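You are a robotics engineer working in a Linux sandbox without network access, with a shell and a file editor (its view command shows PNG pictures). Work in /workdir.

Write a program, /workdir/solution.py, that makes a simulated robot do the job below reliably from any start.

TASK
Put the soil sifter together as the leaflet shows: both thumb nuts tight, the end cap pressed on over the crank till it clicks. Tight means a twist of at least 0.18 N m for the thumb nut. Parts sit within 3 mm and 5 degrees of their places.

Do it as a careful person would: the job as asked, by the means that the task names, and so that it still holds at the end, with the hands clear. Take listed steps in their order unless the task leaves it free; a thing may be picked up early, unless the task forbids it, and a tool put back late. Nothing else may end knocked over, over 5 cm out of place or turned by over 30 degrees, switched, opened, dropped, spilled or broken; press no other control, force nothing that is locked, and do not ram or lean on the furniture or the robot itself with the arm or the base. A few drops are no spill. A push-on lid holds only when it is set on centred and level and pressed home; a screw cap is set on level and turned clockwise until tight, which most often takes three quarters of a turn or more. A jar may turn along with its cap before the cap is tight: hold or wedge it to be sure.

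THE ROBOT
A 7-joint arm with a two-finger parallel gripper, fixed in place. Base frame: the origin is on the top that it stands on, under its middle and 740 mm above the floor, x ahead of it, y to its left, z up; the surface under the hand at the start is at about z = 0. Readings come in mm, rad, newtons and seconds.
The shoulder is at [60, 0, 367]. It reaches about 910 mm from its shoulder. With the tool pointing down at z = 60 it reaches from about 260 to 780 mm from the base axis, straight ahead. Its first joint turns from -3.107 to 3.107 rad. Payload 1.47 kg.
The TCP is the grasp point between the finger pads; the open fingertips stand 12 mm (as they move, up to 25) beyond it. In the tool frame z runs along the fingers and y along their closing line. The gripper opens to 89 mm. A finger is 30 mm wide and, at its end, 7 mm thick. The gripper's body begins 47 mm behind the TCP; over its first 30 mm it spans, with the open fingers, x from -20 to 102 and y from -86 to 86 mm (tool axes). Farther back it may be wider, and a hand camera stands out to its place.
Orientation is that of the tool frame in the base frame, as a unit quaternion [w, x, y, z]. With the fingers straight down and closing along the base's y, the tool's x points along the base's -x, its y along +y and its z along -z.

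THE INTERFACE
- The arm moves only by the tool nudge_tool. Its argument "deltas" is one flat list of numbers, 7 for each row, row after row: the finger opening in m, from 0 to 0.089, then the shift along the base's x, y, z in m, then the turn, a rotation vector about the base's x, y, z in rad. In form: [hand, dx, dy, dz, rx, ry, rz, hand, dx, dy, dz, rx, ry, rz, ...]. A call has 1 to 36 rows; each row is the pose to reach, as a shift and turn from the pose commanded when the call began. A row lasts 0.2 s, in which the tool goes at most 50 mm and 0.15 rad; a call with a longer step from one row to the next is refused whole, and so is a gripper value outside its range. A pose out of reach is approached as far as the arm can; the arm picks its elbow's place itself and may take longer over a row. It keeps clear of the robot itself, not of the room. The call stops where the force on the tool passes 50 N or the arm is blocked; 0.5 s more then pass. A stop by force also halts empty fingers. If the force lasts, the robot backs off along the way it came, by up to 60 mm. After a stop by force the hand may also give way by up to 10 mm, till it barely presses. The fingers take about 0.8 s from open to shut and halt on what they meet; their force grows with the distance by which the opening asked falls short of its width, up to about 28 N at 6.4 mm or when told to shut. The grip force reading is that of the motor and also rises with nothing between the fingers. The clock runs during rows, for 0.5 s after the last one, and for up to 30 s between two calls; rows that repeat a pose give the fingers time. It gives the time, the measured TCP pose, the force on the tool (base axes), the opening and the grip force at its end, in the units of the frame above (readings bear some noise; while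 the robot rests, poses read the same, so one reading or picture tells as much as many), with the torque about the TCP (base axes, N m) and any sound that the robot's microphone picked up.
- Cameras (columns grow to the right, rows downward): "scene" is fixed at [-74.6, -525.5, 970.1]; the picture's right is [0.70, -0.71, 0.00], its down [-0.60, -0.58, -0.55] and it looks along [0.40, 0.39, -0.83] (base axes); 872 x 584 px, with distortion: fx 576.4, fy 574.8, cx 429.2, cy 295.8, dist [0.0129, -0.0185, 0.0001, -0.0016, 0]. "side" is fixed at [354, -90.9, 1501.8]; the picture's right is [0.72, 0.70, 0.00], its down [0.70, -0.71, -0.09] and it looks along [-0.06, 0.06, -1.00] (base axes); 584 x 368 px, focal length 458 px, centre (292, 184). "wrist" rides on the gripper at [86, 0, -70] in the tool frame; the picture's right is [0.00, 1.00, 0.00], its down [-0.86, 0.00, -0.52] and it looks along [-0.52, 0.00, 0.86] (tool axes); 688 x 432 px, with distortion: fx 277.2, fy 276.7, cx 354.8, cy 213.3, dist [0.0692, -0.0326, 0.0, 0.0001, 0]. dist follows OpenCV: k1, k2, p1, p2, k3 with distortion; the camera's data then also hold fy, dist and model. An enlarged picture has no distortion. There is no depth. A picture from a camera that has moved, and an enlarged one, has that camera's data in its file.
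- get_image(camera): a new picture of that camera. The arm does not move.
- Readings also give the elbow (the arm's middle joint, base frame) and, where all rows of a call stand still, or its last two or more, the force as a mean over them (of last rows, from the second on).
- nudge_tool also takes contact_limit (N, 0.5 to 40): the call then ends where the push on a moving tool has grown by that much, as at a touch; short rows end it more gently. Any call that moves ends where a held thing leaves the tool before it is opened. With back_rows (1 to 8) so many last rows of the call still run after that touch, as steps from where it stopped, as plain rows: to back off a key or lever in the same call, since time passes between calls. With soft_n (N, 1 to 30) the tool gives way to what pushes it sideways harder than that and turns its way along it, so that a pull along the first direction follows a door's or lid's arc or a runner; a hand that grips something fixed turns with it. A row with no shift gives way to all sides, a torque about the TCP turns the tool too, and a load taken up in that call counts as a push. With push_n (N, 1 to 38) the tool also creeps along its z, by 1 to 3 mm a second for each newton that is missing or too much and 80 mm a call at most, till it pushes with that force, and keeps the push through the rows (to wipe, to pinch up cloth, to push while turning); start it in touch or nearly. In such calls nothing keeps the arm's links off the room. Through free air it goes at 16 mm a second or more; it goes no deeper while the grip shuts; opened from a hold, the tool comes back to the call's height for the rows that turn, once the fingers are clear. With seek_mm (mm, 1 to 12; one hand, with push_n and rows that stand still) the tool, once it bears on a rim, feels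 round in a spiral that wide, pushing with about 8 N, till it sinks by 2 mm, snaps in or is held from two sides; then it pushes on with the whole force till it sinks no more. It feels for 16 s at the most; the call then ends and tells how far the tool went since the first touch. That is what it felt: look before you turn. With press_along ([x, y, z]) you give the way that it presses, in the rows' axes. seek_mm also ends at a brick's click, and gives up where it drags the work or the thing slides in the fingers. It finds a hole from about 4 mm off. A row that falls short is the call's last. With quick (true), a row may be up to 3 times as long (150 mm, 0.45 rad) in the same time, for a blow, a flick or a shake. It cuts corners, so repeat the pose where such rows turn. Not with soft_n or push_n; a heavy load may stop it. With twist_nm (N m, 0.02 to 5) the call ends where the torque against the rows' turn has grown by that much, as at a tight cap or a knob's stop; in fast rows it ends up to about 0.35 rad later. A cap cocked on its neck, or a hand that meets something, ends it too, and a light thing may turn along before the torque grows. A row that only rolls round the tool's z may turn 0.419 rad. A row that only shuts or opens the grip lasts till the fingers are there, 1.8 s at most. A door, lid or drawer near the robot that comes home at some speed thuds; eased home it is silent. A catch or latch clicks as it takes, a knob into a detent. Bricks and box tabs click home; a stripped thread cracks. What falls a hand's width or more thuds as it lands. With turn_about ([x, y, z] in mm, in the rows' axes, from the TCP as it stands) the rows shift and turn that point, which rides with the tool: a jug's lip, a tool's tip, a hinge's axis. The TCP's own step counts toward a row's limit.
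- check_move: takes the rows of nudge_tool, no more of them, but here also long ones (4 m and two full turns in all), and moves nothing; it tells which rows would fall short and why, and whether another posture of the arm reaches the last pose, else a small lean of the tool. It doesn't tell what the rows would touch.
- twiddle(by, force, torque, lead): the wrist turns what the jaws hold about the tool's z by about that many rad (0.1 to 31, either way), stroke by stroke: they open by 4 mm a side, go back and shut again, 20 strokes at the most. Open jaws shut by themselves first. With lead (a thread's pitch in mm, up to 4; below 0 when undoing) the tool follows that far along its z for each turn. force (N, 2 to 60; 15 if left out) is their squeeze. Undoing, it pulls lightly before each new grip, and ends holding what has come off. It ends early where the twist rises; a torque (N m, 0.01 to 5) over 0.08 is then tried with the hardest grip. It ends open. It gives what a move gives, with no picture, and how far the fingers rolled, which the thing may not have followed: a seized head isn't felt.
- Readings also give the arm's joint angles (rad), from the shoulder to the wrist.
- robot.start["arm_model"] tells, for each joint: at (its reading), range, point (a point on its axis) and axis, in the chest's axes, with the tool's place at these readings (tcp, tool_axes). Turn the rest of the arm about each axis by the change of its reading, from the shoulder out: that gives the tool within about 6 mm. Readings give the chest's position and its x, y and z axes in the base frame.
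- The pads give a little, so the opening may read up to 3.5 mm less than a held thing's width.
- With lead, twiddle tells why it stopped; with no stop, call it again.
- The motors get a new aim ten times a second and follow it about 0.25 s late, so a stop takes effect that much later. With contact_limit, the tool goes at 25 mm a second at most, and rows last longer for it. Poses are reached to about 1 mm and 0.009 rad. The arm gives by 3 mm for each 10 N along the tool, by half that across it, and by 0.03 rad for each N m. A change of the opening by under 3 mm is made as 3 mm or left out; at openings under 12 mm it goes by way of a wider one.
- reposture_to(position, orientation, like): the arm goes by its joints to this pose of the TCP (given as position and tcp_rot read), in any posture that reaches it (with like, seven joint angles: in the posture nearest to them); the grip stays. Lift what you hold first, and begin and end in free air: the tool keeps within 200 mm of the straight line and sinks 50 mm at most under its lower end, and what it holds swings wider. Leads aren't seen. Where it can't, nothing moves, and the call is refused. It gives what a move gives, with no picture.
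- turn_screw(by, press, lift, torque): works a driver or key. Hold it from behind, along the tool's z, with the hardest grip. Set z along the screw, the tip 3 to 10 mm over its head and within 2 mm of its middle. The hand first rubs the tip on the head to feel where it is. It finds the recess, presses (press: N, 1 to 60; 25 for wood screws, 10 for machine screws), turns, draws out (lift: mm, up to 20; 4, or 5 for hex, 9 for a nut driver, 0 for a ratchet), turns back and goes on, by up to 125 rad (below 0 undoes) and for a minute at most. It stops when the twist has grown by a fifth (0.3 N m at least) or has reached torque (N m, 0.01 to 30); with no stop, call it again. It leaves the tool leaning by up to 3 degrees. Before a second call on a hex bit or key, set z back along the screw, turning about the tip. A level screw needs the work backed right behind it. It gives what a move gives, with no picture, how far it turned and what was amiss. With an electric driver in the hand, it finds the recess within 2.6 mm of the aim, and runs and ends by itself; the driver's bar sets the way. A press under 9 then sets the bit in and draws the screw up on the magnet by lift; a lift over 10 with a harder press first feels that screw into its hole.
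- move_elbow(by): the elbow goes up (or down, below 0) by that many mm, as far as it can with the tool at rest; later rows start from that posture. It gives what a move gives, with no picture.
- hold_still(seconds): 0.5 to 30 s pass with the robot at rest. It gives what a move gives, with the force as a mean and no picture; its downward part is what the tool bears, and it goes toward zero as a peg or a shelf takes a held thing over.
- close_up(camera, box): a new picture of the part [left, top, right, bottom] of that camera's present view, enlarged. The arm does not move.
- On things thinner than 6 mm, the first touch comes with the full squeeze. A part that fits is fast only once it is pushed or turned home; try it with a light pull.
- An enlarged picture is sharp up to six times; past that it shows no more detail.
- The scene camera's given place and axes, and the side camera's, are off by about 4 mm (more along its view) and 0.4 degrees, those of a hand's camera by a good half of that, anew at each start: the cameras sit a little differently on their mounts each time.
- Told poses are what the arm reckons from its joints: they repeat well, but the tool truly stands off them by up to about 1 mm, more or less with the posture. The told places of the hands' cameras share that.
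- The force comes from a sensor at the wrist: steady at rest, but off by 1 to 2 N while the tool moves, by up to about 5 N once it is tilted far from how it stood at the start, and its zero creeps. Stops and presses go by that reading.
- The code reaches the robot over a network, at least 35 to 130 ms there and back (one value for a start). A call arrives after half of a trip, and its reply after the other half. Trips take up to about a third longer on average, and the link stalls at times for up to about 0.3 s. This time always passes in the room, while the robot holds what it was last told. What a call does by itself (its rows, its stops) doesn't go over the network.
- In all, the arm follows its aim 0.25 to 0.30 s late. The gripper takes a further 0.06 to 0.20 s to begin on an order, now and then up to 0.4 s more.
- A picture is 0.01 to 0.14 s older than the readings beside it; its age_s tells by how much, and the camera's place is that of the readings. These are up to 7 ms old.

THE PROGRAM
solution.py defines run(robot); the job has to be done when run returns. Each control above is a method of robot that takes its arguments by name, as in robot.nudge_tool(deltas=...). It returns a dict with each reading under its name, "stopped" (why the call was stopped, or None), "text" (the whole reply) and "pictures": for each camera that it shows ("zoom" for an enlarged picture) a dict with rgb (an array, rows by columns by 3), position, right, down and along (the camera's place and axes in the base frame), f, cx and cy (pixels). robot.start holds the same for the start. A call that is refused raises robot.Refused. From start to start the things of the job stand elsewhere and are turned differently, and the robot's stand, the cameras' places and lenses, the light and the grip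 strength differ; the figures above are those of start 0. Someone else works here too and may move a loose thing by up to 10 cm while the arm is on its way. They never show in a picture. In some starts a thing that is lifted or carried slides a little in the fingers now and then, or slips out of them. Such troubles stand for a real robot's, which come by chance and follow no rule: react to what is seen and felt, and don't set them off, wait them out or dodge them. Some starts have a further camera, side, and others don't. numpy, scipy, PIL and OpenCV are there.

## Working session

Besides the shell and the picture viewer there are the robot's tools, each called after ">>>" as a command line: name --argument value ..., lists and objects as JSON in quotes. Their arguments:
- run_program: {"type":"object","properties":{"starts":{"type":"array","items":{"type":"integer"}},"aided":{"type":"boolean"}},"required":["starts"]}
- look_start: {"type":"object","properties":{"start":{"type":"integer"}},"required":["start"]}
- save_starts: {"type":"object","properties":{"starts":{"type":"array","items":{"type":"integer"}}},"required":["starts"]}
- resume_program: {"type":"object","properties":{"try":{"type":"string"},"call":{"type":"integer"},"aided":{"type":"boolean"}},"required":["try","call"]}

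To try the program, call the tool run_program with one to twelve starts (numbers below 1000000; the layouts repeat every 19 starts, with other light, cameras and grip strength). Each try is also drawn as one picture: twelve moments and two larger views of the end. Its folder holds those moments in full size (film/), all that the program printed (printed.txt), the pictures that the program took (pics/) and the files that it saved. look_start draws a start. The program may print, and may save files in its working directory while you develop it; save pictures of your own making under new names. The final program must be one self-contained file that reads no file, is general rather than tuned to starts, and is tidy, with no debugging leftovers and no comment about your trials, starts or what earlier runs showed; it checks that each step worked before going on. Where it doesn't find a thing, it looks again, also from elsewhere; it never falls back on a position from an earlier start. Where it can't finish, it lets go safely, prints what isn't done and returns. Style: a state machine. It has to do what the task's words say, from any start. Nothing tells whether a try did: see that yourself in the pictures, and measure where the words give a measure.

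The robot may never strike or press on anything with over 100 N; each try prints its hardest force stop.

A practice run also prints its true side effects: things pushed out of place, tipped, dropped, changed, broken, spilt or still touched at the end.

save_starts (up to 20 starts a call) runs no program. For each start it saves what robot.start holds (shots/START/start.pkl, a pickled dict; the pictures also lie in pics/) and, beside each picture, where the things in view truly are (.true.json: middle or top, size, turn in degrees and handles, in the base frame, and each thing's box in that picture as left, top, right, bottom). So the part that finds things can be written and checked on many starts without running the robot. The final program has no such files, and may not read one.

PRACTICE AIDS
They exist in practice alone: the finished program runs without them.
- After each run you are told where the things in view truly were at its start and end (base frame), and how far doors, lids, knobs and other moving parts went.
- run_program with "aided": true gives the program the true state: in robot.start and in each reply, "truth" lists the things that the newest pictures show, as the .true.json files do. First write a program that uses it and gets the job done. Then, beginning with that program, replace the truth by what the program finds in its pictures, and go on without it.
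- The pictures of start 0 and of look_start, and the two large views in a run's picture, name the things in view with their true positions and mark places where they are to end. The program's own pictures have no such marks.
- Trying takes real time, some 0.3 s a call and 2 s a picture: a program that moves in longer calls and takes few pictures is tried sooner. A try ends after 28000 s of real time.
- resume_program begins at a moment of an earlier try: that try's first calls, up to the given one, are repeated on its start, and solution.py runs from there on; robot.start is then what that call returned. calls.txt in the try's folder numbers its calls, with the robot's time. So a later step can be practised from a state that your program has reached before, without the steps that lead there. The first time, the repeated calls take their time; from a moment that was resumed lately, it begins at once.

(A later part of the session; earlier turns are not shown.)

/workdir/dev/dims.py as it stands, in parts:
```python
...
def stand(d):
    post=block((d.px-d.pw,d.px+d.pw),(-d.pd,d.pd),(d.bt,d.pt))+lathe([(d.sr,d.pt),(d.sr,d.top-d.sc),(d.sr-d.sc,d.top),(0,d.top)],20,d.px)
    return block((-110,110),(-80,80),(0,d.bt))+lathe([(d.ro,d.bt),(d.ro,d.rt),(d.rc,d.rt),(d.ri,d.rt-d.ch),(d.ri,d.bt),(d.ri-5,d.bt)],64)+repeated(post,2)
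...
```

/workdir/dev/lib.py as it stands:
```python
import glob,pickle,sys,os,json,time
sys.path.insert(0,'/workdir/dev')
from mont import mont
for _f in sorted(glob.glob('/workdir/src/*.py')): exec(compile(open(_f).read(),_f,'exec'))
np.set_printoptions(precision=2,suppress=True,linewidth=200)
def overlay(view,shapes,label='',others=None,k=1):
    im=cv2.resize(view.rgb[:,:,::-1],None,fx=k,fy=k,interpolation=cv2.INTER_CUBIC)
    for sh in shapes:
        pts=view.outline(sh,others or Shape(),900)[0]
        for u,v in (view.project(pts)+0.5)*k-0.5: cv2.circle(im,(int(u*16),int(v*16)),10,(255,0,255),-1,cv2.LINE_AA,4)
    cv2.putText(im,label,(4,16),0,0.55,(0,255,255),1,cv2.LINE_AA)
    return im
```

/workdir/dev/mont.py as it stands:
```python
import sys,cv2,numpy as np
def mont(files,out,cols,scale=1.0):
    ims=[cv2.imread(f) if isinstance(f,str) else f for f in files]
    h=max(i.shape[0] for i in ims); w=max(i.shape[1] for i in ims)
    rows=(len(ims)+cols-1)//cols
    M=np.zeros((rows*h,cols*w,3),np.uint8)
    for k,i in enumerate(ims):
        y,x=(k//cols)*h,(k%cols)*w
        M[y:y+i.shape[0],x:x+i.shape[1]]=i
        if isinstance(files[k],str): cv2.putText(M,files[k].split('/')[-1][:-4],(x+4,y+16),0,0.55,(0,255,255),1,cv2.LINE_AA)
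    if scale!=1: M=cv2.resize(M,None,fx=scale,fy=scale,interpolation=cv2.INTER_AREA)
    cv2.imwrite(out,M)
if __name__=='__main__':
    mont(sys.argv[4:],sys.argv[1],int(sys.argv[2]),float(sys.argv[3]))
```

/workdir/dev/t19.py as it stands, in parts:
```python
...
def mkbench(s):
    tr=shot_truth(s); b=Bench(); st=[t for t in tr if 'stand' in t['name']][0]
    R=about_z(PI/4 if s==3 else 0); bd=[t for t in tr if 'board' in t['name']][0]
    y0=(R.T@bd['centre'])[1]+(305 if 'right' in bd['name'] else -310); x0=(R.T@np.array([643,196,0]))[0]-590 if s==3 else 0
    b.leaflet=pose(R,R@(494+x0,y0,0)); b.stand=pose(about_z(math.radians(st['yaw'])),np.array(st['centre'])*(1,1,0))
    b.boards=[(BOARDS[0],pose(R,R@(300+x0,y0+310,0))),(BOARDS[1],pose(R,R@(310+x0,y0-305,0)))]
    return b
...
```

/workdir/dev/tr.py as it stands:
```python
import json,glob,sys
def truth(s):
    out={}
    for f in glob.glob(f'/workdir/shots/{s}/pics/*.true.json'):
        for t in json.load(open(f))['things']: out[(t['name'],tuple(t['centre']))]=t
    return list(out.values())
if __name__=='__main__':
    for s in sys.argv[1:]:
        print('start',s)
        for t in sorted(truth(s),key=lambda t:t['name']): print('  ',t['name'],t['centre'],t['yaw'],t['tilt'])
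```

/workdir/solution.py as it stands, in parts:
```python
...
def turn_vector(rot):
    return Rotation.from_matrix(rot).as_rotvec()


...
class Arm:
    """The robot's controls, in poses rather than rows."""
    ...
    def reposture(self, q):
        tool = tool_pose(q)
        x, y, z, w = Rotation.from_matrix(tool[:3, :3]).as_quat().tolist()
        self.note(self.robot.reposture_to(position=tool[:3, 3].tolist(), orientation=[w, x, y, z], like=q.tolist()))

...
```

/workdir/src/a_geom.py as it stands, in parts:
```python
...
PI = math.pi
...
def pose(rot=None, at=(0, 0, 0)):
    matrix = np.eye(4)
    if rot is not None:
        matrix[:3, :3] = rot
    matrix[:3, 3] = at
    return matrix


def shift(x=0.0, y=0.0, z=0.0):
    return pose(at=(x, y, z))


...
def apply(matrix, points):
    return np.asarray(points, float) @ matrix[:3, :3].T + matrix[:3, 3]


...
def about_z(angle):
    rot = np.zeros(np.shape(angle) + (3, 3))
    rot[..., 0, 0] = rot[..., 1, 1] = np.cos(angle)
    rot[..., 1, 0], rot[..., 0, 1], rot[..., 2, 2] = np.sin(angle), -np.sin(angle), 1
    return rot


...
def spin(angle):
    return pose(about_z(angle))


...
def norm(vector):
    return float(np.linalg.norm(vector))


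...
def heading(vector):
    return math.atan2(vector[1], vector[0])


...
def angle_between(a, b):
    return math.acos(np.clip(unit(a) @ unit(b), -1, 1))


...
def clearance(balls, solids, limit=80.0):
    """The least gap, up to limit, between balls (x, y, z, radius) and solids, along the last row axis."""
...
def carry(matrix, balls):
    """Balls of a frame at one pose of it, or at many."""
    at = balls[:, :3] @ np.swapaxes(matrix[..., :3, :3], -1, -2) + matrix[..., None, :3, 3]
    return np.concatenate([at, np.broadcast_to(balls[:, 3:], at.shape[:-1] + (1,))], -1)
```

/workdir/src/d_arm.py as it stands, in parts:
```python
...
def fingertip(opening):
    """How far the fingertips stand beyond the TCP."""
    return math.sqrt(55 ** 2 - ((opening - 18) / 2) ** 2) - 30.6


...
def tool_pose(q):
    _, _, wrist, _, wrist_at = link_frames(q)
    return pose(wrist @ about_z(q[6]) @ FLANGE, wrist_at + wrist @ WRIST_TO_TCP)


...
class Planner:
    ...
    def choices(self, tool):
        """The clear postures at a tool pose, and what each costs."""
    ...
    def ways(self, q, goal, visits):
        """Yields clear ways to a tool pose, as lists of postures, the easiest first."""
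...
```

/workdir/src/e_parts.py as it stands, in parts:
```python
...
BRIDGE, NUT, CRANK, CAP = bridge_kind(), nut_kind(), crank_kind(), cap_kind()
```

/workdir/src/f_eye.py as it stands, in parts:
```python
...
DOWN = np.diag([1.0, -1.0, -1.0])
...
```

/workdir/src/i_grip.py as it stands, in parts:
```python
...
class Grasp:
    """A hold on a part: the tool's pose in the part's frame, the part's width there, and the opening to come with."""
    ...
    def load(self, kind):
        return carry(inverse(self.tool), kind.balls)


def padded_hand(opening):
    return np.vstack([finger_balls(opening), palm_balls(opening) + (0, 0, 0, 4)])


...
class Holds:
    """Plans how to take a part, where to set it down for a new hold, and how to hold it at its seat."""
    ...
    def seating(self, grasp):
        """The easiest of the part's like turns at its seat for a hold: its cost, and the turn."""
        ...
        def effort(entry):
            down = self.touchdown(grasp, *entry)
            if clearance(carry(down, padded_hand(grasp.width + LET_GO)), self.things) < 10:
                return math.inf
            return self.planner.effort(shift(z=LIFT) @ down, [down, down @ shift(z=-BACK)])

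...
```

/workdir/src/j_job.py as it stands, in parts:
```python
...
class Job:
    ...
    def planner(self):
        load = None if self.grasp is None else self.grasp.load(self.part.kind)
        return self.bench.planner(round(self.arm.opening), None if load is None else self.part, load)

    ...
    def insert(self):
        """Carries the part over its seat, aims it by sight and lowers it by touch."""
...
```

```bash
cd /workdir/dev; grep -n "reposture" ../runs/019_start0/calls.txt | sed -n '20,60p' | cut -c1-330; cat data.py
```

```text
59:59 127.1 s reposture_to
62:62 130.6 s reposture_to
65:65 136.0 s reposture_to
68:68 141.1 s reposture_to
71:71 147.4 s reposture_to
74:74 150.8 s reposture_to
78:78 158.5 s reposture_to
79:79 159.8 s reposture_to
88:88 173.3 s reposture_to
107:107 202.2 s reposture_to
116:116 218.9 s reposture_to
134:134 250.7 s reposture_to
135:135 252.7 s reposture_to
136:136 254.2 s reposture_to
137:137 255.4 s reposture_to
138:138 256.6 s reposture_to
139:139 258.5 s reposture_to
150:150 273.2 s reposture_to
151:151 274.6 s reposture_to
152:152 277.5 s reposture_to
153:153 279.9 s reposture_to
164:164 295.2 s reposture_to
167:167 298.7 s reposture_to
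171:171 305.5 s reposture_to
180:180 317.7 s reposture_to
198:198 343.9 s reposture_to
207:207 356.8 s reposture_to
228:228 384.4 s reposture_to
237:237 405.0 s reposture_to
240:240 415.2 s reposture_to
251:251 429.2 s reposture_to
254:254 434.3 s reposture_to
258:258 442.7 s reposture_to
267:267 459.7 s reposture_to
270:270 468.6 s reposture_to
281:281 482.9 s reposture_to
284:284 487.9 s reposture_to
288:288 499.3 s reposture_to
297:297 517.6 s reposture_to
300:300 527.0 s reposture_to
311:311 541.8 s reposture_to
from lib import *
NAMES={'sifter stand':STAND,'sifter drum':DRUM,'blue mesh':MESH,'red paddle':PADDLE,'green bridge':BRIDGE,'crank':CRANK,'thumb nut':NUT,'yellow end cap':CAP}
RUNS={int(d.split('start')[1]):d for d in sorted(glob.glob('/workdir/runs/01[2-4]_start*')) if os.path.exists(d+'/log.pkl')}
def load(s): return pickle.load(open(RUNS[s]+'/log.pkl','rb'))
from tr import truth as shot_truth
def truths(s):
    log,tr=load(s); names={t['name'] for t in tr}
    return tr+[t for t in shot_truth(s%19) if t['name'] not in names]
_st=pickle.load(open('/workdir/shots/0/start.pkl','rb'))
OT=pose((inverse(reading_pose(_st))@camera_pose(_st['pictures']['wrist']))[:3,:3],(86,0,-69.5))
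def mkview(p,mount=None,opening=89): return View(p,camera_pose(p)@inverse(OT),OT if mount is None else mount,opening)
```

```bash
cd /workdir/dev; cat lib.py | head -20; cat > t22.py <<'E'
from t19 import *
np.set_printoptions(precision=2,suppress=True,linewidth=200)
b=mkbench(0)
if b.stand[0,0]>0: b.stand=b.stand@spin(PI)
part=b.parts[4]
for p in b.parts[:4]: p.sits=p.seat
print(apply(b.stand,part.seat[:3,3]))
g=Grasp(pose(about_z(0)@DOWN,(0,0,3+fingertip(29)-7.5+0)),29,55,True)
g=Grasp(pose(about_z(0)@DOWN,(0,0,3+fingertip(29))),29,55,True)
h=Holds(b,part)
for i in range(12):
    tool=b.stand@part.seat@spin(i*PI/6)@g.tool
    sweep=[tool@spin(a) for a in (0,.3,.6,.9)]
    room=clearance(carry(np.array(sweep),padded_hand(43)),h.things).min()
    above=shift(z=part.hover+35-128)@tool
    f,c=h.planner.choices(above)
    print(i,'cam',round(math.degrees(heading(tool[:3,0]))),'room %.1f'%room,len(f),'' if not len(f) else (f[c.argmin()],c.min().round(1)), h.planner.effort(above,sweep))
E
python t22.py
```

```text
import glob,pickle,sys,os,json,time
sys.path.insert(0,'/workdir/dev')
from mont import mont
for _f in sorted(glob.glob('/workdir/src/*.py')): exec(compile(open(_f).read(),_f,'exec'))
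np.set_printoptions(precision=2,suppress=True,linewidth=200)
def overlay(view,shapes,label='',others=None,k=1):
    im=cv2.resize(view.rgb[:,:,::-1],None,fx=k,fy=k,interpolation=cv2.INTER_CUBIC)
    for sh in shapes:
        pts=view.outline(sh,others or Shape(),900)[0]
        for u,v in (view.project(pts)+0.5)*k-0.5: cv2.circle(im,(int(u*16),int(v*16)),10,(255,0,255),-1,cv2.LINE_AA,4)
    cv2.putText(im,label,(4,16),0,0.55,(0,255,255),1,cv2.LINE_AA)
    return im
[236.01 -18.38 128.  ]
0 cam -165 room -5.6 88 (array([ 1.03, -0.55, -0.82,  2.74,  2.62, -0.88,  0.38]), np.float64(2.3)) 2.2692909216273756
1 cam -135 room -6.0 90 (array([ 1.04, -0.56, -0.83,  2.74,  2.61, -0.88, -0.13]), np.float64(2.3)) 2.2826218939808256
2 cam -105 room 4.2 90 (array([ 1.  , -0.54, -0.8 ,  2.73,  2.64, -0.86, -0.69]), np.float64(2.3)) 2.2920882090235044
3 cam -75 room 4.2 82 (array([ 1.01, -0.54, -0.81,  2.74,  2.63, -0.87, -1.21]), np.float64(2.3)) 2.2805144395284653
4 cam -45 room 4.2 76 (array([ 1.02, -0.55, -0.81,  2.74,  2.62, -0.87, -1.72]), np.float64(2.3)) 2.2701454457439803
5 cam -15 room 4.2 86 (array([ 1.03, -0.55, -0.82,  2.74,  2.62, -0.88, -2.23]), np.float64(2.3)) 2.2696292730617373
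6 cam 15 room 4.2 78 (array([-1.24, -0.55,  0.82,  2.74, -2.62, -0.87,  2.03]), np.float64(2.3)) 2.2663032877557234
7 cam 45 room 4.2 76 (array([-1.23, -0.55,  0.81,  2.74, -2.63, -0.87,  1.51]), np.float64(2.3)) 2.2728345501929783
8 cam 75 room 4.2 84 (array([-1.22, -0.54,  0.81,  2.74, -2.63, -0.87,  1.  ]), np.float64(2.3)) 2.2835300869724864
9 cam 105 room 4.2 92 (array([ 1.  , -0.54, -0.8 ,  2.73,  2.64, -0.86,  1.92]), np.float64(2.3)) 2.2924184598516204
10 cam 135 room 4.2 92 (array([-1.25, -0.56,  0.82,  2.74, -2.61, -0.88, -0.08]), np.float64(2.3)) 2.2788405947040227
11 cam 165 room -3.6 88 (array([-1.24, -0.55,  0.82,  2.74, -2.62, -0.87, -0.59]), np.float64(2.3)) 2.265977561633931
```

```bash
cd /workdir/dev; cat >> t22.py <<'E'
def show(q,goal,visits,pl):
    for k,way in enumerate(itertools.islice(pl.ways(np.array(q),goal,visits),4)):
        print('way',k); a=np.array(q)
        for w in way:
            line=np.linspace(a,w,30); T=[tool_pose(x) for x in line]; at=np.array([t[:3,3] for t in T])
            dev=np.linalg.norm(at-np.linspace(at[0],at[-1],30),axis=1).max(); sink=at[[0,-1],2].min()-at[:,2].min()
            lean=max(math.degrees(angle_between(t[:3,2],-Z)) for t in T)
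            print('   ',w,at[-1].round(0),'lean %.0f maxlean %.0f dev %.0f sink %.0f'%(math.degrees(angle_between(T[-1][:3,2],-Z)),lean,dev,sink)); a=w
c,turned=h.seating(g)
goal=shift(z=65)@b.stand@part.seat@turned@g.tool
pl=b.planner(28,part,g.load(NUT))
show([-1.,0.4,0.1,2.2,0,0.5,-0.2],goal,[shift(z=-60)@goal],pl)
print('second'); show([-2.5,0.1,1.8,2.6,-1.2,0.2,0.8],goal,[shift(z=-60)@goal],pl)
E
python t22.py | tail -n +14
```

```text
way 0
    [-2.55  0.08  1.92  2.58 -1.18  0.15  0.78] [ 453. -231.  219.] lean 31 maxlean 31 dev 55 sink 0
    [-1.82 -0.42  1.29  2.56 -2.54 -0.79  2.08] [292. -62. 200.] lean 1 maxlean 32 dev 79 sink 17
    [-1.24 -0.55  0.82  2.74 -2.62 -0.87  2.03] [236. -18. 220.] lean 0 maxlean 1 dev 2 sink 0
way 1
    [-2.33  0.31  1.67  2.64 -0.54  0.58  0.13] [ 361. -195.  160.] lean 2 maxlean 8 dev 29 sink 6
    [-2.59 -0.26  1.86  2.43 -1.75 -0.35  1.39] [ 470. -203.  211.] lean 32 maxlean 37 dev 90 sink 0
    [-1.24 -0.55  0.82  2.74 -2.62 -0.87  2.03] [236. -18. 220.] lean 0 maxlean 32 dev 45 sink 24
way 2
    [-0.55 -0.51  0.25  2.78 -1.53  0.07  1.13] [462. -82. 311.] lean 50 maxlean 50 dev 73 sink 0
    [-1.24 -0.55  0.82  2.74 -2.62 -0.87  2.03] [236. -18. 220.] lean 0 maxlean 50 dev 61 sink 1
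way 3
    [-0.28 -0.69 -0.01  2.96  0.    0.87 -0.33] [295. -67. 220.] lean 1 maxlean 3 dev 56 sink 0
    [-0.46 -0.6   0.16  2.87 -0.58  0.54  0.23] [ 374. -151.  275.] lean 31 maxlean 31 dev 14 sink 0
    [-0.82 -0.41  0.49  2.71 -1.74 -0.11  1.36] [467. -63. 282.] lean 45 maxlean 48 dev 50 sink 0
    [-1.24 -0.55  0.82  2.74 -2.62 -0.87  2.03] [236. -18. 220.] lean 0 maxlean 45 dev 40 sink 2
second
way 0
    [-1.4  -0.53  0.93  2.68 -2.55 -0.82  2.03] [271. -38. 218.] lean 4 maxlean 30 dev 82 sink 24
    [-1.24 -0.55  0.82  2.74 -2.62 -0.87  2.03] [236. -18. 220.] lean 0 maxlean 4 dev 0 sink 0
way 1
    [-1.54 -0.5   1.05  2.61 -2.5  -0.8   2.03] [297. -49. 217.] lean 6 maxlean 31 dev 78 sink 17
    [-1.24 -0.55  0.82  2.74 -2.62 -0.87  2.03] [236. -18. 220.] lean 0 maxlean 6 dev 1 sink 0
way 2
    [-1.56 -0.5   1.08  2.6  -2.5  -0.8   2.03] [300. -48. 217.] lean 5 maxlean 31 dev 79 sink 16
    [-1.24 -0.55  0.82  2.74 -2.62 -0.87  2.03] [236. -18. 220.] lean 0 maxlean 5 dev 0 sink 0
way 3
    [-1.4  -0.53  0.92  2.67 -2.55 -0.83  2.03] [271. -38. 220.] lean 4 maxlean 30 dev 82 sink 23
    [-1.24 -0.55  0.82  2.74 -2.62 -0.87  2.03] [236. -18. 220.] lean 0 maxlean 4 dev 0 sink 0
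```

```bash
cd /workdir; cat > dev/ex8.py <<'E'

def run(robot):
    np.set_printoptions(precision=2,suppress=True,linewidth=200)
    arm=Arm(robot); arm.grip=0 if robot.start['opening']<60 else 89
    def to(q,tag=''):
        try:
            arm.reposture(np.array(q,float)); print(tag,'ok',np.array(q),'->',arm.q,arm.tool[:3,3].round(0),arm.stopped); return True
        except robot.Refused as e:
            print(tag,'REFUSED',np.array(q),tool_pose(np.array(q))[:3,3].round(0),str(e)); return False
    def chk(q):
        T=tool_pose(np.array(q)); d=[arm.grip/1000,*((T[:3,3]-arm.tool[:3,3])/1000),*turn_vector(T[:3,:3]@arm.tool[:3,:3].T)]
        try: print('   check:',robot.check_move(deltas=[float(v) for v in d])['text'][:400])
        except robot.Refused as e: print('   check refused',e)
    print(arm.q,arm.tool[:3,3])
    A=np.array([-2.55,0.08,1.92,2.58,-1.18,0.15,0.78]); B=np.array([-1.82,-0.42,1.29,2.56,-2.54,-0.79,2.08]); C=np.array([-1.24,-0.55,0.82,2.74,-2.62,-0.87,2.03])
    to(A,'A'); 
    if not to(B,'B'):
        for s in np.linspace(0,1,7)[1:]: to(A+s*(B-A),f'AB{s:.2f}')
    for s in np.linspace(0,1,4)[1:]: to(B+s*(C-B),f'BC{s:.2f}')
    chk(C)
E
cat src/*.py dev/ex8.py > solution.py; sed -n '/PICK thumb nut/,$p' runs/019_start1/log.txt | grep -v "  fit\|held\|guess\|locate" | tail -42 | cut -c1-160 | head -24
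```

```text
opening: 27.9
grasp_force: 25.0
joint angles: [-2.339, 1.915
[ 776.9 #444]      SHORT t: 776.9
position: [236.8, -79.6, 220.0]
tcp_rot: [0.001, -0.051, 0.999, -0.004]
ft_force: [0.7, 0.1, 0.1]
wrist_torque: [-0.01, 0.1, 0.0]
opening: 27.9
grasp_force: 24.9
joint angles: [-2.358, 1.916,
[ 782.1 #448]      SHORT t: 782.1
position: [243.8, -79.1, 213.4]
tcp_rot: [0.001, -0.047, 0.999, -0.003]
ft_force: [0.4, -0.4, 0.3]
wrist_torque: [0.06, 0.07, 0.0]
opening: 27.9
grasp_force: 24.5
joint angles: [-2.316, 1.957
[ 784.1 #451]   felt down: off [ 3.   0.5 55. ]
[ 784.1 #451] SETBACK the thumb nut does not go in
[ 784.1 #451] RECOVER thumb nut q [-2.3  1.9  2.1  2.9 -1.2  2.  -2.6] real 1093
[ 785.5 #452]      SHORT t: 785.5
position: [243.3, -78.9, 231.1]
```

>>> resume_program --try "019_start0" --call 236

```text
start 0: the program ran to its end; ended at 408 s after 12 calls; force stops 0; side effects: cs nut0 is still touched; picture: runs/020_start0/film.png
truly, at the start (base frame, mm): sifter stand middle [327.0, 6.0, 68.0], turned 15.0 degrees; sifter drum middle [223.0, 224.0, 35.0], turned -85.0 degrees; blue mesh middle [416.0, 366.0, 19.0], turned 81.0 degrees; red paddle middle [406.0, -353.0, 21.0], turned -69.0 degrees; green bridge middle [171.0, -312.0, 26.0], turned -93.0 degrees; crank middle [330.0, -292.0, 30.0], turned -37.0 degrees; thumb nut middle [334.0, -403.0, 17.0], turned 123.0 degrees; thumb nut middle [282.0, -485.0, 14.0], turned 2.0 degrees; yellow end cap middle [285.0, -349.0, 17.0], turned 48.0 degrees; sifter leaflet middle [590.0, -12.0, 133.0], turned -91.0 degrees; right sifter parts board middle [291.0, -319.0, 19.0], turned -93.0 degrees
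truly, at the end (base frame, mm): sifter stand middle [327.0, 6.0, 68.0], turned 15.0 degrees; sifter drum middle [327.0, 5.0, 84.0], turned -105.0 degrees; blue mesh middle [328.0, 5.0, 81.0], turned 163.0 degrees; red paddle middle [327.0, 6.0, 121.0], turned -165.0 degrees; green bridge middle [327.0, 6.0, 123.0], turned 15.0 degrees; crank middle [330.0, -292.0, 30.0], turned -37.0 degrees; thumb nut middle [234.0, -20.0, 200.0], turned 180.0 degrees; thumb nut middle [282.0, -485.0, 14.0], turned 2.0 degrees; yellow end cap middle [285.0, -349.0, 17.0], turned 48.0 degrees; right sifter parts board middle [291.0, -319.0, 19.0], turned -93.0 degrees; sifter leaflet middle [590.0, -12.0, 133.0], turned -91.0 degrees; left sifter parts board middle [290.0, 292.0, 5.0], turned -85.0 degrees
[-1.03  0.44  0.06  2.18 -0.05  0.52 -0.2 ] [ 334.7 -402.8  106.1]
A ok [-2.55  0.08  1.92  2.58 -1.18  0.15  0.78] -> [-2.44  0.11  1.81  2.57 -1.22  0.18  0.81] [ 454. -228.  218.] 
B REFUSED [-1.82 -0.42  1.29  2.56 -2.54 -0.79  2.08] [293. -63. 200.] it found no way there; nothing moved
AB0.17 ok [-2.43 -0.    1.81  2.58 -1.41 -0.01  1.  ] -> [-2.41  0.01  1.8   2.58 -1.39  0.01  0.98] [ 467. -193.  210.] 
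AB0.33 ok [-2.31 -0.09  1.71  2.57 -1.63 -0.16  1.21] -> [-2.29 -0.08  1.69  2.58 -1.61 -0.15  1.19] [ 463. -150.  200.] 
AB0.50 ok [-2.19 -0.17  1.6   2.57 -1.86 -0.32  1.43] -> [-2.17 -0.21  1.58  2.58 -1.78 -0.36  1.36] [ 441. -113.  190.] 
AB0.67 ok [-2.06 -0.25  1.5   2.57 -2.09 -0.48  1.65] -> [-2.06 -0.29  1.48  2.58 -2.02 -0.51  1.58] [402. -81. 183.] 
AB0.83 ok [-1.94 -0.34  1.4   2.56 -2.31 -0.63  1.86] -> [-1.94 -0.37  1.38  2.58 -2.26 -0.66  1.81] [350. -64. 185.] 
AB1.00 ok [-1.82 -0.42  1.29  2.56 -2.54 -0.79  2.08] -> [-1.84 -0.45  1.29  2.57 -2.5  -0.81  2.03] [293. -64. 200.] 
BC0.33 ok [-1.63 -0.46  1.13  2.62 -2.57 -0.82  2.06] -> [-1.66 -0.48  1.15  2.62 -2.54 -0.83  2.03] [272. -50. 205.] 
BC0.67 ok [-1.43 -0.51  0.98  2.68 -2.59 -0.84  2.05] -> [-1.45 -0.52  0.98  2.68 -2.58 -0.85  2.02] [253. -35. 213.] 
BC1.00 ok [-1.24 -0.55  0.82  2.74 -2.62 -0.87  2.03] -> [-1.26 -0.56  0.83  2.74 -2.61 -0.87  2.01] [235. -20. 219.] 
   check: every row is in reach
```

```bash
cd /workdir; ls runs | tail -3; wc -l src/*.py | tail -1
sed -n '/INSERT drum/,/INSERT paddle/p' runs/019_start11/log.txt | grep -v "fit stand" | cut -c1-190 | head -70
```

```text
019_start5
019_start7
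020_start0
 1963 total
[ 202.0 #106] INSERT drum q [ 1.6  0.1 -1.5  2.8 -3.  -0.4  1.9] real 337
[ 202.0 #106]    REFUSED reposture_to it found no way there; nothing moved
[ 208.5 #107]    REFUSED reposture_to it found no way there; nothing moved
[ 208.5 #107]    REFUSED reposture_to it found no way there; nothing moved
[ 208.5 #107]    REFUSED reposture_to it found no way there; nothing moved
[ 208.5 #107]   travel False to [ 361. -211.  229.] 5.7s
[ 208.5 #107] SETBACK found no way to carry the drum
[ 208.5 #107] RECOVER drum q [ 1.1  0.1 -1.3  2.4 -2.2 -0.4  1.5] real 351
[ 208.5 #107] INSERT drum q [ 1.1  0.1 -1.3  2.4 -2.2 -0.4  1.5] real 351
[ 208.5 #107]    REFUSED reposture_to it found no way there; nothing moved
[ 208.5 #107]    REFUSED reposture_to it found no way there; nothing moved
[ 208.5 #107]    REFUSED reposture_to it found no way there; nothing moved
[ 208.5 #107]    REFUSED reposture_to it found no way there; nothing moved
[ 208.5 #107]   travel False to [ 361. -211.  229.] 1.7s
[ 208.5 #107] SETBACK found no way to carry the drum
[ 208.5 #107] RECOVER drum q [ 1.1  0.1 -1.3  2.4 -2.2 -0.4  1.5] real 356
[ 208.5 #107] SET_DOWN drum q [ 1.1  0.1 -1.3  2.4 -2.2 -0.4  1.5] real 356
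[ 213.4 #109]   held v21 score 0.47/0.80 slid [-2.   0.3  5.2] [ 0.3 -0.5  2.6] at [477.5  33.4 204.4] yaw -17.4 tilt 28.1 | err [1.5 0.4 0.4] true yaw -131.0 tilt 29
[ 216.8 #112]   held v22 score 0.81/0.81 slid [ 0.  -0.  -0.1] [ 0.  -0.  -0.1] at [271.6  63.3 105.6] yaw -17.4 tilt 0.3 | err [1.6 1.3 0.6] true yaw -138.0 tilt 1
[ 222.8 #115]      nudge [ -0.19  -0.1  -11.4 ] [ 0.01  0.   -0.  ] pos [273.1, 63.0, 57.0] F [-0.2, -0.1, -2.3] Tz 0.0 open 11.6 stopped in row 8: the force on the tool  
[ 227.3 #119] FIND drum q [ 1.4  0.3 -1.3  2.7 -2.4 -0.5  2. ] real 372
[ 236.6 #126]   guess drum half 141 contrast 0.42 at [272.  62.  35.] 0.6s
[ 236.6 #126]   locate drum v24 score 0.80 0.6s at [271.5  62.2  35. ] yaw 102.4 tilt 0.2 | err [ 0.5  0.2 -0. ] true yaw -138.0 tilt 0
[ 236.6 #126] PICK drum q [-0.  -0.4 -0.2  2.8  0.2  1.   0.7] real 380
[ 236.6 #126]   grasp direct True w 12 open 38.0 lean 0 cam [-0.05 -1.   -0.  ] at [272.  62.  50.] slide [0. 0. 0.] 0.8s
[ 247.0 #131]   fit drum v25 score 0.80 moved [0.1 0.1 0.2] at [271.5  62.1  35.1] yaw 102.3 tilt 0.4 | err [0.5 0.1 0.1] true yaw -138.0 tilt 0
[ 257.1 #137] INSERT drum q [-0.8  0.3  1.2  2.7  2.6 -0.5 -0.6] real 397
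[ 260.6 #138]       reposture_to [343.9, -22.5, 190.1] the held thing left the tool; the commanded pose is now the measured one thud
[ 260.6 #138] SETBACK the part slipped from the fingers
[ 260.6 #138] RECOVER drum q [-1.3  0.4  1.4  2.4  2.6 -0.8  0.4] real 401
[ 262.0 #139] FIND drum q [-1.2  0.4  1.4  2.4  2.6 -0.8  0.4] real 403
[ 275.1 #147]   guess drum half 245 contrast 0.43 at [352.  -9.  35.] 1.0s
[ 282.4 #153]   guess drum half 141 contrast 0.47 at [353.  -9.  35.] 0.5s
[ 282.4 #153]   locate drum v27 score 0.83 0.6s at [352.   -8.8  35.3] yaw 37.6 tilt 0.3 | err [1.  0.2 0.3] true yaw 158.0 tilt 0
[ 282.4 #153] PICK drum q [-0.1 -0.2 -0.2  2.8 -0.1  0.6  1.2] real 419
[ 282.4 #153]   grasp direct True w 12 open 38.0 lean 0 cam [ 0.79  0.61 -0.  ] at [352.  -9.  51.] slide [0. 0. 0.] 0.5s
[ 290.8 #158]   fit drum v28 score 0.77 moved [0.  0.4 0.1] at [352.1  -8.3  35.4] yaw 37.6 tilt 0.4 | err [1.1 0.7 0.4] true yaw 158.0 tilt 0
[ 300.9 #164] INSERT drum q [ 0.1 -0.1 -0.1  2.9 -0.   0.4 -0.7] real 433
[ 306.4 #168]   held v29 score 0.72/0.72 slid [ 0.3  0.2 -0.1] [ 0.   0.1 -1.2] at [ 361.3 -210.7  213.4] yaw -94.9 tilt 0.1 | err [ 0.3 -0.7  0.4] true yaw 25.0 tilt 0
[ 310.1 #171]   held v31 score 0.76/0.76 slid [-0. -0.  0.] [-0. -0. -0.] at [ 361.  -210.6  177.4] yaw -96.4 tilt 0.4 | err [ 1.  -0.6  0.4] true yaw 24.0 tilt 1
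[ 321.6 #175]      nudge [ 0.    0.   -7.43] [0. 0. 0.] pos [360.4, -211.3, 99.8] F [-0.4, -0.1, -2.3] Tz 0.0 open 12.0 stopped in row 3: the force on the tool  
[ 321.6 #175]   felt down: off [-0.3 -0.5  0.8]
[ 321.6 #175] RELEASE drum q [-0.6  0.2  0.   2.6 -0.   0.3  1.1] real 455
[ 326.4 #178] CHECK drum q [-0.6 -0.2 -0.   2.5 -0.   0.8  1.1] real 457
[ 330.5 #183]   fit drum v34 score 0.75 moved [1.  1.1 0.1] at [ 361.3 -210.8   83.9] yaw -95.9 tilt 0.5 | err [ 0.3  0.2 -0.1] true yaw 24.0 tilt 0
[ 330.5 #183]   sits [ 0.7 -0.6  0.1] tilt 0.4
[ 330.5 #183] PICK mesh q [-0.6 -0.2 -0.   2.5 -0.   0.8  1.1] real 461
[ 330.5 #183]   grasp direct True w 24 open 50.0 lean 0 cam [ 0.24 -0.97  0.  ] at [455. 161.  41.] slide [-10.39   6.     0.  ] 0.5s
[ 336.1 #187]   fit mesh v35 score 0.95 moved [ 0.2 -0.1  0.1] at [455.3 161.1  19.6] yaw -1.1 tilt 0.1 | err [0.3 0.1 0.6] true yaw -174.0 tilt 0
[ 347.4 #194] INSERT mesh q [ 0.5  0.3 -0.1  2.4  0.1  0.4  1.7] real 475
[ 347.4 #194]   travel False to [ 361. -211.  218.] 0.3s
[ 347.4 #194] SETBACK found no way to carry the mesh
[ 347.4 #194] RECOVER mesh q [ 0.5  0.3 -0.1  2.4  0.1  0.4  1.7] real 475
[ 351.3 #195] INSERT mesh q [ 0.5  0.1 -0.1  2.4  0.   0.6  1.7] real 479
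[ 357.7 #198]   held v36 score 0.84/0.84 slid [0.2 0.3 0.2] [-0.1 -0.1 -0.2] at [ 362.7 -210.8  196.6] yaw 143.9 tilt 0.4 | err [0.7 1.2 0.6] true yaw -29.0 tilt 0
[ 357.7 #198]   fit drum v38 score 0.58 moved [ 0.7  0.4 -0.2] at [ 361.4 -210.1   83.9] yaw -95.5 tilt 0.3 | err [ 0.4  0.9 -0.1] true yaw 24.0 tilt 0
[ 361.2 #201]   held v39 score 0.85/0.85 slid [ 0. -0.  0.] [ 0.   0.  -0.5] at [ 360.6 -209.9  161.9] yaw 143.9 tilt 0.3 | err [0.6 1.1 0.9] true yaw -30.0 tilt 0
[ 361.2 #201]   fit drum v41 score 0.54 moved [-0.3  0.4  0.1] at [ 361.1 -209.9   84. ] yaw -96.0 tilt 0.2 | err [ 0.1  1.1 -0. ] true yaw 24.0 tilt 0
[ 371.1 #204]      nudge [  0.     0.   -83.93] [0. 0. 0.] pos [360.4, -210.2, 102.5] F [-0.3, -0.1, 0.6] Tz 0.01 open 23.7 stopped in row 34: the force on the tool 
[ 371.1 #204]   felt down: off [-0.2 -0.3  0.3]
[ 371.1 #204] RELEASE mesh q [ 0.1  0.2 -0.6  2.6  0.4  0.4 -2.1] real 502
[ 376.0 #207] CHECK mesh q [ 0.1 -0.3 -0.7  2.6 -0.2  0.8 -1.6] real 505
[ 379.8 #212]   fit mesh v43 score 0.79 moved [-1.  -1.5  0.3] at [ 360.6 -211.    81.2] yaw 143.3 tilt 0.5 | err [0.6 0.  0.2] true yaw -30.0 tilt 0
[ 379.8 #212]   sits [-0.2  0.9  0.3] tilt 0.4
[ 379.8 #212] PICK paddle q [ 0.1 -0.3 -0.7  2.6 -0.2  0.8 -1.6] real 508
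[ 379.8 #212]   grasp direct False w 13 open 22.0 lean 43 cam [-0.65 -0.44 -0.62] at [ 284. -686.   34.] slide [0. 0. 0.] 0.7s
[ 393.5 #220]   fit paddle v44 score 0.71 moved [-0.3 -0.4  0. ] at [ 301.9 -685.8   12.4] yaw -69.2 tilt 90.1 | err [ 0.9  0.2 -0.6] true yaw 111.0 tilt 90
[ 401.3 #225]      nudge [ 0.  0. 30.] [0. 0. 0.] pos [283.2, -687.0, 53.3] F [-0.7, -0.2, 0.0] Tz 0.03 open 0.0 stopped in row 5: the held thing left th 
[ 401.3 #225] SETBACK the part slipped from the fingers
[ 401.3 #225] RECOVER paddle q [-1.6  1.4  0.4  0.8  0.5  1.   0.9] real 525
```

```bash
cd /workdir; sed -n '/PICK paddle/,/INSERT crank/p' runs/019_start11/log.txt | grep -v "fit stand\|fit drum" | cut -c1-190 | grep -v "nudge" | head -75
```

```text
[ 379.8 #212] PICK paddle q [ 0.1 -0.3 -0.7  2.6 -0.2  0.8 -1.6] real 508
[ 379.8 #212]   grasp direct False w 13 open 22.0 lean 43 cam [-0.65 -0.44 -0.62] at [ 284. -686.   34.] slide [0. 0. 0.] 0.7s
[ 393.5 #220]   fit paddle v44 score 0.71 moved [-0.3 -0.4  0. ] at [ 301.9 -685.8   12.4] yaw -69.2 tilt 90.1 | err [ 0.9  0.2 -0.6] true yaw 111.0 tilt 90
[ 401.3 #225] SETBACK the part slipped from the fingers
[ 401.3 #225] RECOVER paddle q [-1.6  1.4  0.4  0.8  0.5  1.   0.9] real 525
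[ 405.9 #227] FIND paddle q [-1.6  1.2  0.3  0.9  0.5  1.   0.9] real 527
[ 421.9 #240]   guess paddle half 245 contrast 0.59 at [ 304. -690.   12.] 1.8s
[ 435.7 #250]   guess paddle half 141 contrast 0.59 at [ 303. -689.   12.] 2.1s
[ 435.7 #250]   locate paddle v46 score 0.71 0.6s at [ 302.8 -688.5   12.5] yaw -69.3 tilt 90.3 | err [ 0.8  0.5 -0.5] true yaw 111.0 tilt 90
[ 435.7 #250] PICK paddle q [-1.4  1.1  0.1  0.8 -0.1  1.2  1.8] real 553
[ 435.7 #250]   grasp direct False w 13 open 29.0 lean 14 cam [-0.94 -0.35 -0.  ] at [ 287. -689.   34.] slide [0. 0. 0.] 0.8s
[ 444.4 #254]   fit paddle v47 score 0.72 moved [-0.3  0.  -0. ] at [ 302.5 -688.3   12.6] yaw -69.6 tilt 90.1 | err [ 0.5  0.7 -0.4] true yaw 111.0 tilt 90
[ 454.4 #260] SET_DOWN paddle q [-1.3  1.   0.   1.2  0.   0.7  1.5] real 566
[ 455.5 #262]   held v48 score 0.63/0.65 slid [-1.   0.2 -0.1] [0.1 0.  0.6] at [ 303.5 -688.2   82. ] yaw -70.1 tilt 90.2 | err [ 1.5 -0.2  0. ] true yaw 110.0 tilt 90
[ 467.5 #269]   held v49 score 0.53/0.57 slid [-0.1  0.1  0.1] [-0.   0.1 -0.1] at [334.3 120.9 101. ] yaw -150.6 tilt 89.9 | err [ 0.3 -0.1 -1. ] true yaw 30.0 tilt 90
[ 471.4 #271] SETBACK the part slipped from the fingers
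[ 471.4 #271] RECOVER paddle q [ 0.7  0.2 -0.1  2.8  0.3  0.1 -1.8] real 588
[ 476.1 #273] FIND paddle q [ 0.7 -0.1 -0.3  2.9 -0.1  0.4 -1.6] real 591
[ 491.8 #283]   travel True to [449. 133. 191.] 3.3s
[ 492.9 #285]   guess paddle half 245 contrast 0.61 at [332. 126.  21.] 1.9s
[ 501.9 #292]   guess paddle half 141 contrast 0.60 at [330. 125.  21.] 2.3s
[ 501.9 #292]   locate paddle v51 score 0.74 0.7s at [327.9 125.2  21.3] yaw -149.9 tilt 90.5 | err [-0.1  0.2 -0.7] true yaw 30.0 tilt 90
[ 501.9 #292] PICK paddle q [ 1.  -0.1 -0.3  2.7 -0.1  0.5 -0.9] real 628
[ 501.9 #292]   grasp direct False w 13 open 39.0 lean 31 cam [-0.43  0.75 -0.51] at [316. 145.  40.] slide [0. 0. 0.] 3.3s
[ 512.6 #296]   fit paddle v52 score 0.72 moved [-0.1  0.7 -0.3] at [328.  126.   21.4] yaw -150.4 tilt 90.2 | err [ 0.   1.  -0.6] true yaw 30.0 tilt 90
[ 523.0 #302] SET_DOWN paddle q [ 1.3  0.1 -0.5  2.7 -0.8  0.7 -0.6] real 645
[ 524.1 #304]   held v53 score 0.67/0.70 slid [ 0.7 -0.1 -0.5] [0.5 0.  0. ] at [327.  127.1  91.4] yaw -150.7 tilt 90.1 | err [0.  2.1 0.4] true yaw 30.0 tilt 90
[ 529.5 #307]   held v54 score 0.71/0.72 slid [-0.3  0.   0. ] [-0.4  0.3 -0. ] at [334.6 120.9 121.1] yaw -172.7 tilt 0.4 | err [ 0.6 -0.1  1.1] true yaw 7.0 tilt 1
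[ 540.6 #314] FIND paddle q [ 2.  -0.8 -2.3  2.3  0.1  1.1 -2.4] real 662
[ 550.7 #321]   guess paddle half 141 contrast 0.47 at [336. 120.  43.] 2.2s
[ 550.7 #321]   locate paddle v56 score 0.72 0.6s at [332.8 121.3  52. ] yaw 7.3 tilt 0.1 | err [ 0.8  0.3 -0. ] true yaw 7.0 tilt 0
[ 550.7 #321] PICK paddle q [ 0.7 -0.1 -0.4  2.5 -0.   0.6  0.3] real 673
[ 550.7 #321]   grasp direct True w 9 open 35.0 lean 0 cam [0.99 0.13 0.  ] at [333. 121.  94.] slide [0. 0. 0.] 0.1s
[ 557.8 #325]   fit paddle v57 score 0.74 moved [-0.   0.3  0. ] at [333.  121.6  52. ] yaw 7.3 tilt 0.2 | err [ 1.   0.6 -0. ] true yaw 7.0 tilt 0
[ 567.9 #331] INSERT paddle q [ 0.4 -0.2  0.   2.8  0.   0.5  0.3] real 684
[ 573.7 #335]   held v58 score 0.68/0.70 slid [1.9 0.5 1.5] [-0.5 -1.3 -0.6] at [ 363.8 -207.8  228.4] yaw 84.2 tilt 1.3 | err [0.8 2.2 2.4] true yaw 84.0 tilt 1
[ 577.3 #338]   held v61 score 0.69/0.71 slid [0.1 0.1 0.3] [ 0.1 -0.7  0.1] at [ 360.5 -210.9  194.4] yaw 83.6 tilt 0.9 | err [0.5 2.1 2.4] true yaw 83.0 tilt 1
[ 587.9 #343]   held v64 score 0.66/0.67 slid [-0.2  0.1  0.3] [-0.   0.2 -0.3] at [ 360.5 -210.6  123.2] yaw 84.8 tilt 0.3 | err [0.5 2.4 2.2] true yaw 84.0 tilt 2
[ 587.9 #343]   felt down: off [0.1 0.2 2.1]
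[ 587.9 #343] RELEASE paddle q [-0.2 -0.  -0.4  2.6  0.   0.6 -2.1] real 713
[ 592.8 #346] CHECK paddle q [-0.2 -0.3 -0.4  2.4 -0.1  1.  -2. ] real 718
[ 596.9 #351]   fit paddle v66 score 0.70 moved [-0.1 -1.6  0. ] at [ 359.8 -211.3  120.7] yaw 84.0 tilt 0.2 | err [ 0.8  0.7 -0.3] true yaw 84.0 tilt 0
[ 596.9 #351]   sits [-0.8  1.5  0. ] tilt 0.1
[ 596.9 #351] PICK bridge q [-0.2 -0.3 -0.4  2.4 -0.1  1.  -2. ] real 721
[ 596.9 #351]   grasp direct True w 28 open 54.0 lean 0 cam [ 0.06 -1.    0.  ] at [ 177. -522.   43.] slide [0. 0. 0.] 0.1s
[ 602.9 #355]   fit bridge v67 score 0.96 moved [-0.3 -0.2  0.1] at [ 176.8 -522.3   26. ] yaw 93.4 tilt 0.1 | err [ 0.8  0.7 -0. ] true yaw -87.0 tilt 0
[ 612.8 #361] INSERT bridge q [-1.2  0.5 -0.1  2.   0.1  0.6  0.1] real 738
[ 616.7 #364]   held v68 score 0.85/0.85 slid [ 0.  -0.2 -0.1] [0.  0.5 0.2] at [ 360.3 -210.7  222. ] yaw 83.5 tilt 0.8 | err [ 0.3  0.3 -0. ] true yaw -97.0 tilt 0
[ 616.7 #364]   fit paddle v70 score 0.00 moved [0. 0. 0.] at [ 359.4 -212.2  121.1] yaw 84.2 tilt 0.0 | err [ 0.4 -0.2  0.1] true yaw 84.0 tilt 0
[ 620.1 #367]   held v71 score 0.87/0.87 slid [ 0.   0.  -0.3] [-0.1 -0.4 -0. ] at [ 359.6 -212.2  187.1] yaw 84.0 tilt 0.7 | err [0.6 0.8 0.1] true yaw -96.0 tilt 1
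[ 620.1 #367]   fit paddle v73 score 0.00 moved [0. 0. 0.] at [ 359.9 -211.8  121.1] yaw 84.1 tilt 0.0 | err [0.9 0.2 0.1] true yaw 84.0 tilt 0
[ 626.3 #370]   felt down: off [ 0.8 -0.6  0.3]
[ 630.5 #372]   felt down: off [-0.1 -0.2  0.1]
[ 630.5 #372] RELEASE bridge q [-0.5  0.1 -0.2  2.6  0.   0.5  1. ] real 780
[ 635.1 #375] CHECK bridge q [-0.5 -0.2 -0.2  2.5 -0.   0.8  1.1] real 787
[ 638.9 #380]   fit bridge v75 score 0.88 moved [0.7 0.7 0.1] at [ 361.4 -211.3  123.3] yaw 83.7 tilt 0.4 | err [0.4 0.7 0.3] true yaw -96.0 tilt 0
[ 638.9 #380]   sits [ 0.5 -0.6  0.1] tilt 0.6
[ 638.9 #380] PICK thumb nut q [-0.5 -0.2 -0.2  2.5 -0.   0.8  1.1] real 792
[ 638.9 #380]   grasp direct True w 29 open 55.0 lean 0 cam [-0.97 -0.26  0.  ] at [ 454. -475.   36.] slide [0. 0. 0.] 1.3s
[ 647.8 #386]   fit thumb nut v76 score 0.89 moved [ 0.2  0.1 -0. ] at [ 453.8 -475.    16.7] yaw 15.2 tilt 0.1 | err [ 0.8  1.  -0.3] true yaw 150.0 tilt 0
[ 657.9 #392] INSERT thumb nut q [-0.6  0.8 -0.4  1.6  0.4  0.8  1.8] real 812
[ 661.6 #395]   held v77 score 0.73/0.74 slid [-0.4 -0.6  0.4] [ 0.   0.2 -0.2] at [ 371.6 -117.2  200.7] yaw 113.9 tilt 0.2 | err [ 0.6  0.8 -0.3] true yaw -111.0 tilt 0
[ 665.3 #398]   held v79 score 0.88/0.88 slid [ 0.3  0.  -0.3] [ 0.  -0.3  0.3] at [ 371.5 -118.3  167.6] yaw 113.5 tilt 0.2 | err [ 0.5  0.7 -0.4] true yaw -111.0 tilt 0
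[ 670.6 #401]   felt down: off [-0.7  0.1  0. ]
[ 670.6 #401] TIGHTEN thumb nut q [ 0.2 -0.1 -0.6  2.7 -0.2  0.5  0.9] real 841
[ 670.6 #401] RELEASE thumb nut q [ 0.2 -0.1 -0.6  2.7 -0.2  0.5  0.9] real 841
[ 674.5 #404] CHECK thumb nut q [ 0.2 -0.4 -0.5  2.7 -0.3  0.8  1. ] real 847
[ 678.5 #409]   fit thumb nut v82 score 0.87 moved [ 1.  -0.8 -0.1] at [ 371.7 -118.2  144.2] yaw 114.0 tilt 0.1 | err [ 0.7 -0.2  0.2] true yaw -111.0 tilt 0
[ 678.5 #409]   sits [-0.6 -0.3 -0.1] tilt 0.1
[ 678.5 #409] PICK thumb nut q [ 0.2 -0.4 -0.5  2.7 -0.3  0.8  1. ] real 853
[ 678.5 #409]   grasp direct True w 29 open 55.0 lean 0 cam [-0.46 -0.89 -0.  ] at [ 287. -456.   36.] slide [0. 0. 0.] 1.1s
[ 684.8 #413]   fit thumb nut v83 score 0.88 moved [-0.  -0.2 -0.1] at [ 287.3 -455.9   16.8] yaw -117.6 tilt 0.1 | err [ 1.3  0.1 -0.2] true yaw 47.0 tilt 0
[ 695.0 #419] INSERT thumb nut q [-0.9  0.5 -0.2  2.1  0.2  0.6  0.8] real 875
[ 698.4 #422]   held v84 score 0.75/0.75 slid [-0.3 -0.2  0.2] [ 0.2  0.6 -0. ] at [ 350.5 -304.3  202. ] yaw -156.6 tilt 0.6 | err [ 0.5  0.7 -0. ] true yaw 8.0 tilt 1
[ 701.9 #425]   held v86 score 0.87/0.87 slid [ 0.2 -0.  -0.2] [ 0.1 -0.5  0.1] at [ 350.9 -305.2  166.4] yaw -156.2 tilt 0.1 | err [ 0.9 -0.2 -0.6] true yaw 9.0 tilt 0
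```

```bash
cd /workdir; cat dev/mont.py; python - <<'E'
import sys; sys.path.insert(0,'dev')
import cv2, numpy as np
fs=['runs/019_start5/v077.jpg','runs/019_start5/v080.jpg','runs/019_start11/v101.jpg','runs/019_start11/v061.jpg']
ims=[cv2.resize(cv2.imread(f),(688,432)) for f in fs]
cv2.imwrite('/tmp/m.png',np.vstack([np.hstack(ims[:2]),np.hstack(ims[2:])]))
E
```

```text
import sys,cv2,numpy as np
def mont(files,out,cols,scale=1.0):
    ims=[cv2.imread(f) if isinstance(f,str) else f for f in files]
    h=max(i.shape[0] for i in ims); w=max(i.shape[1] for i in ims)
    rows=(len(ims)+cols-1)//cols
    M=np.zeros((rows*h,cols*w,3),np.uint8)
    for k,i in enumerate(ims):
        y,x=(k//cols)*h,(k%cols)*w
        M[y:y+i.shape[0],x:x+i.shape[1]]=i
        if isinstance(files[k],str): cv2.putText(M,files[k].split('/')[-1][:-4],(x+4,y+16),0,0.55,(0,255,255),1,cv2.LINE_AA)
    if scale!=1: M=cv2.resize(M,None,fx=scale,fy=scale,interpolation=cv2.INTER_AREA)
    cv2.imwrite(out,M)
if __name__=='__main__':
    mont(sys.argv[4:],sys.argv[1],int(sys.argv[2]),float(sys.argv[3]))
```

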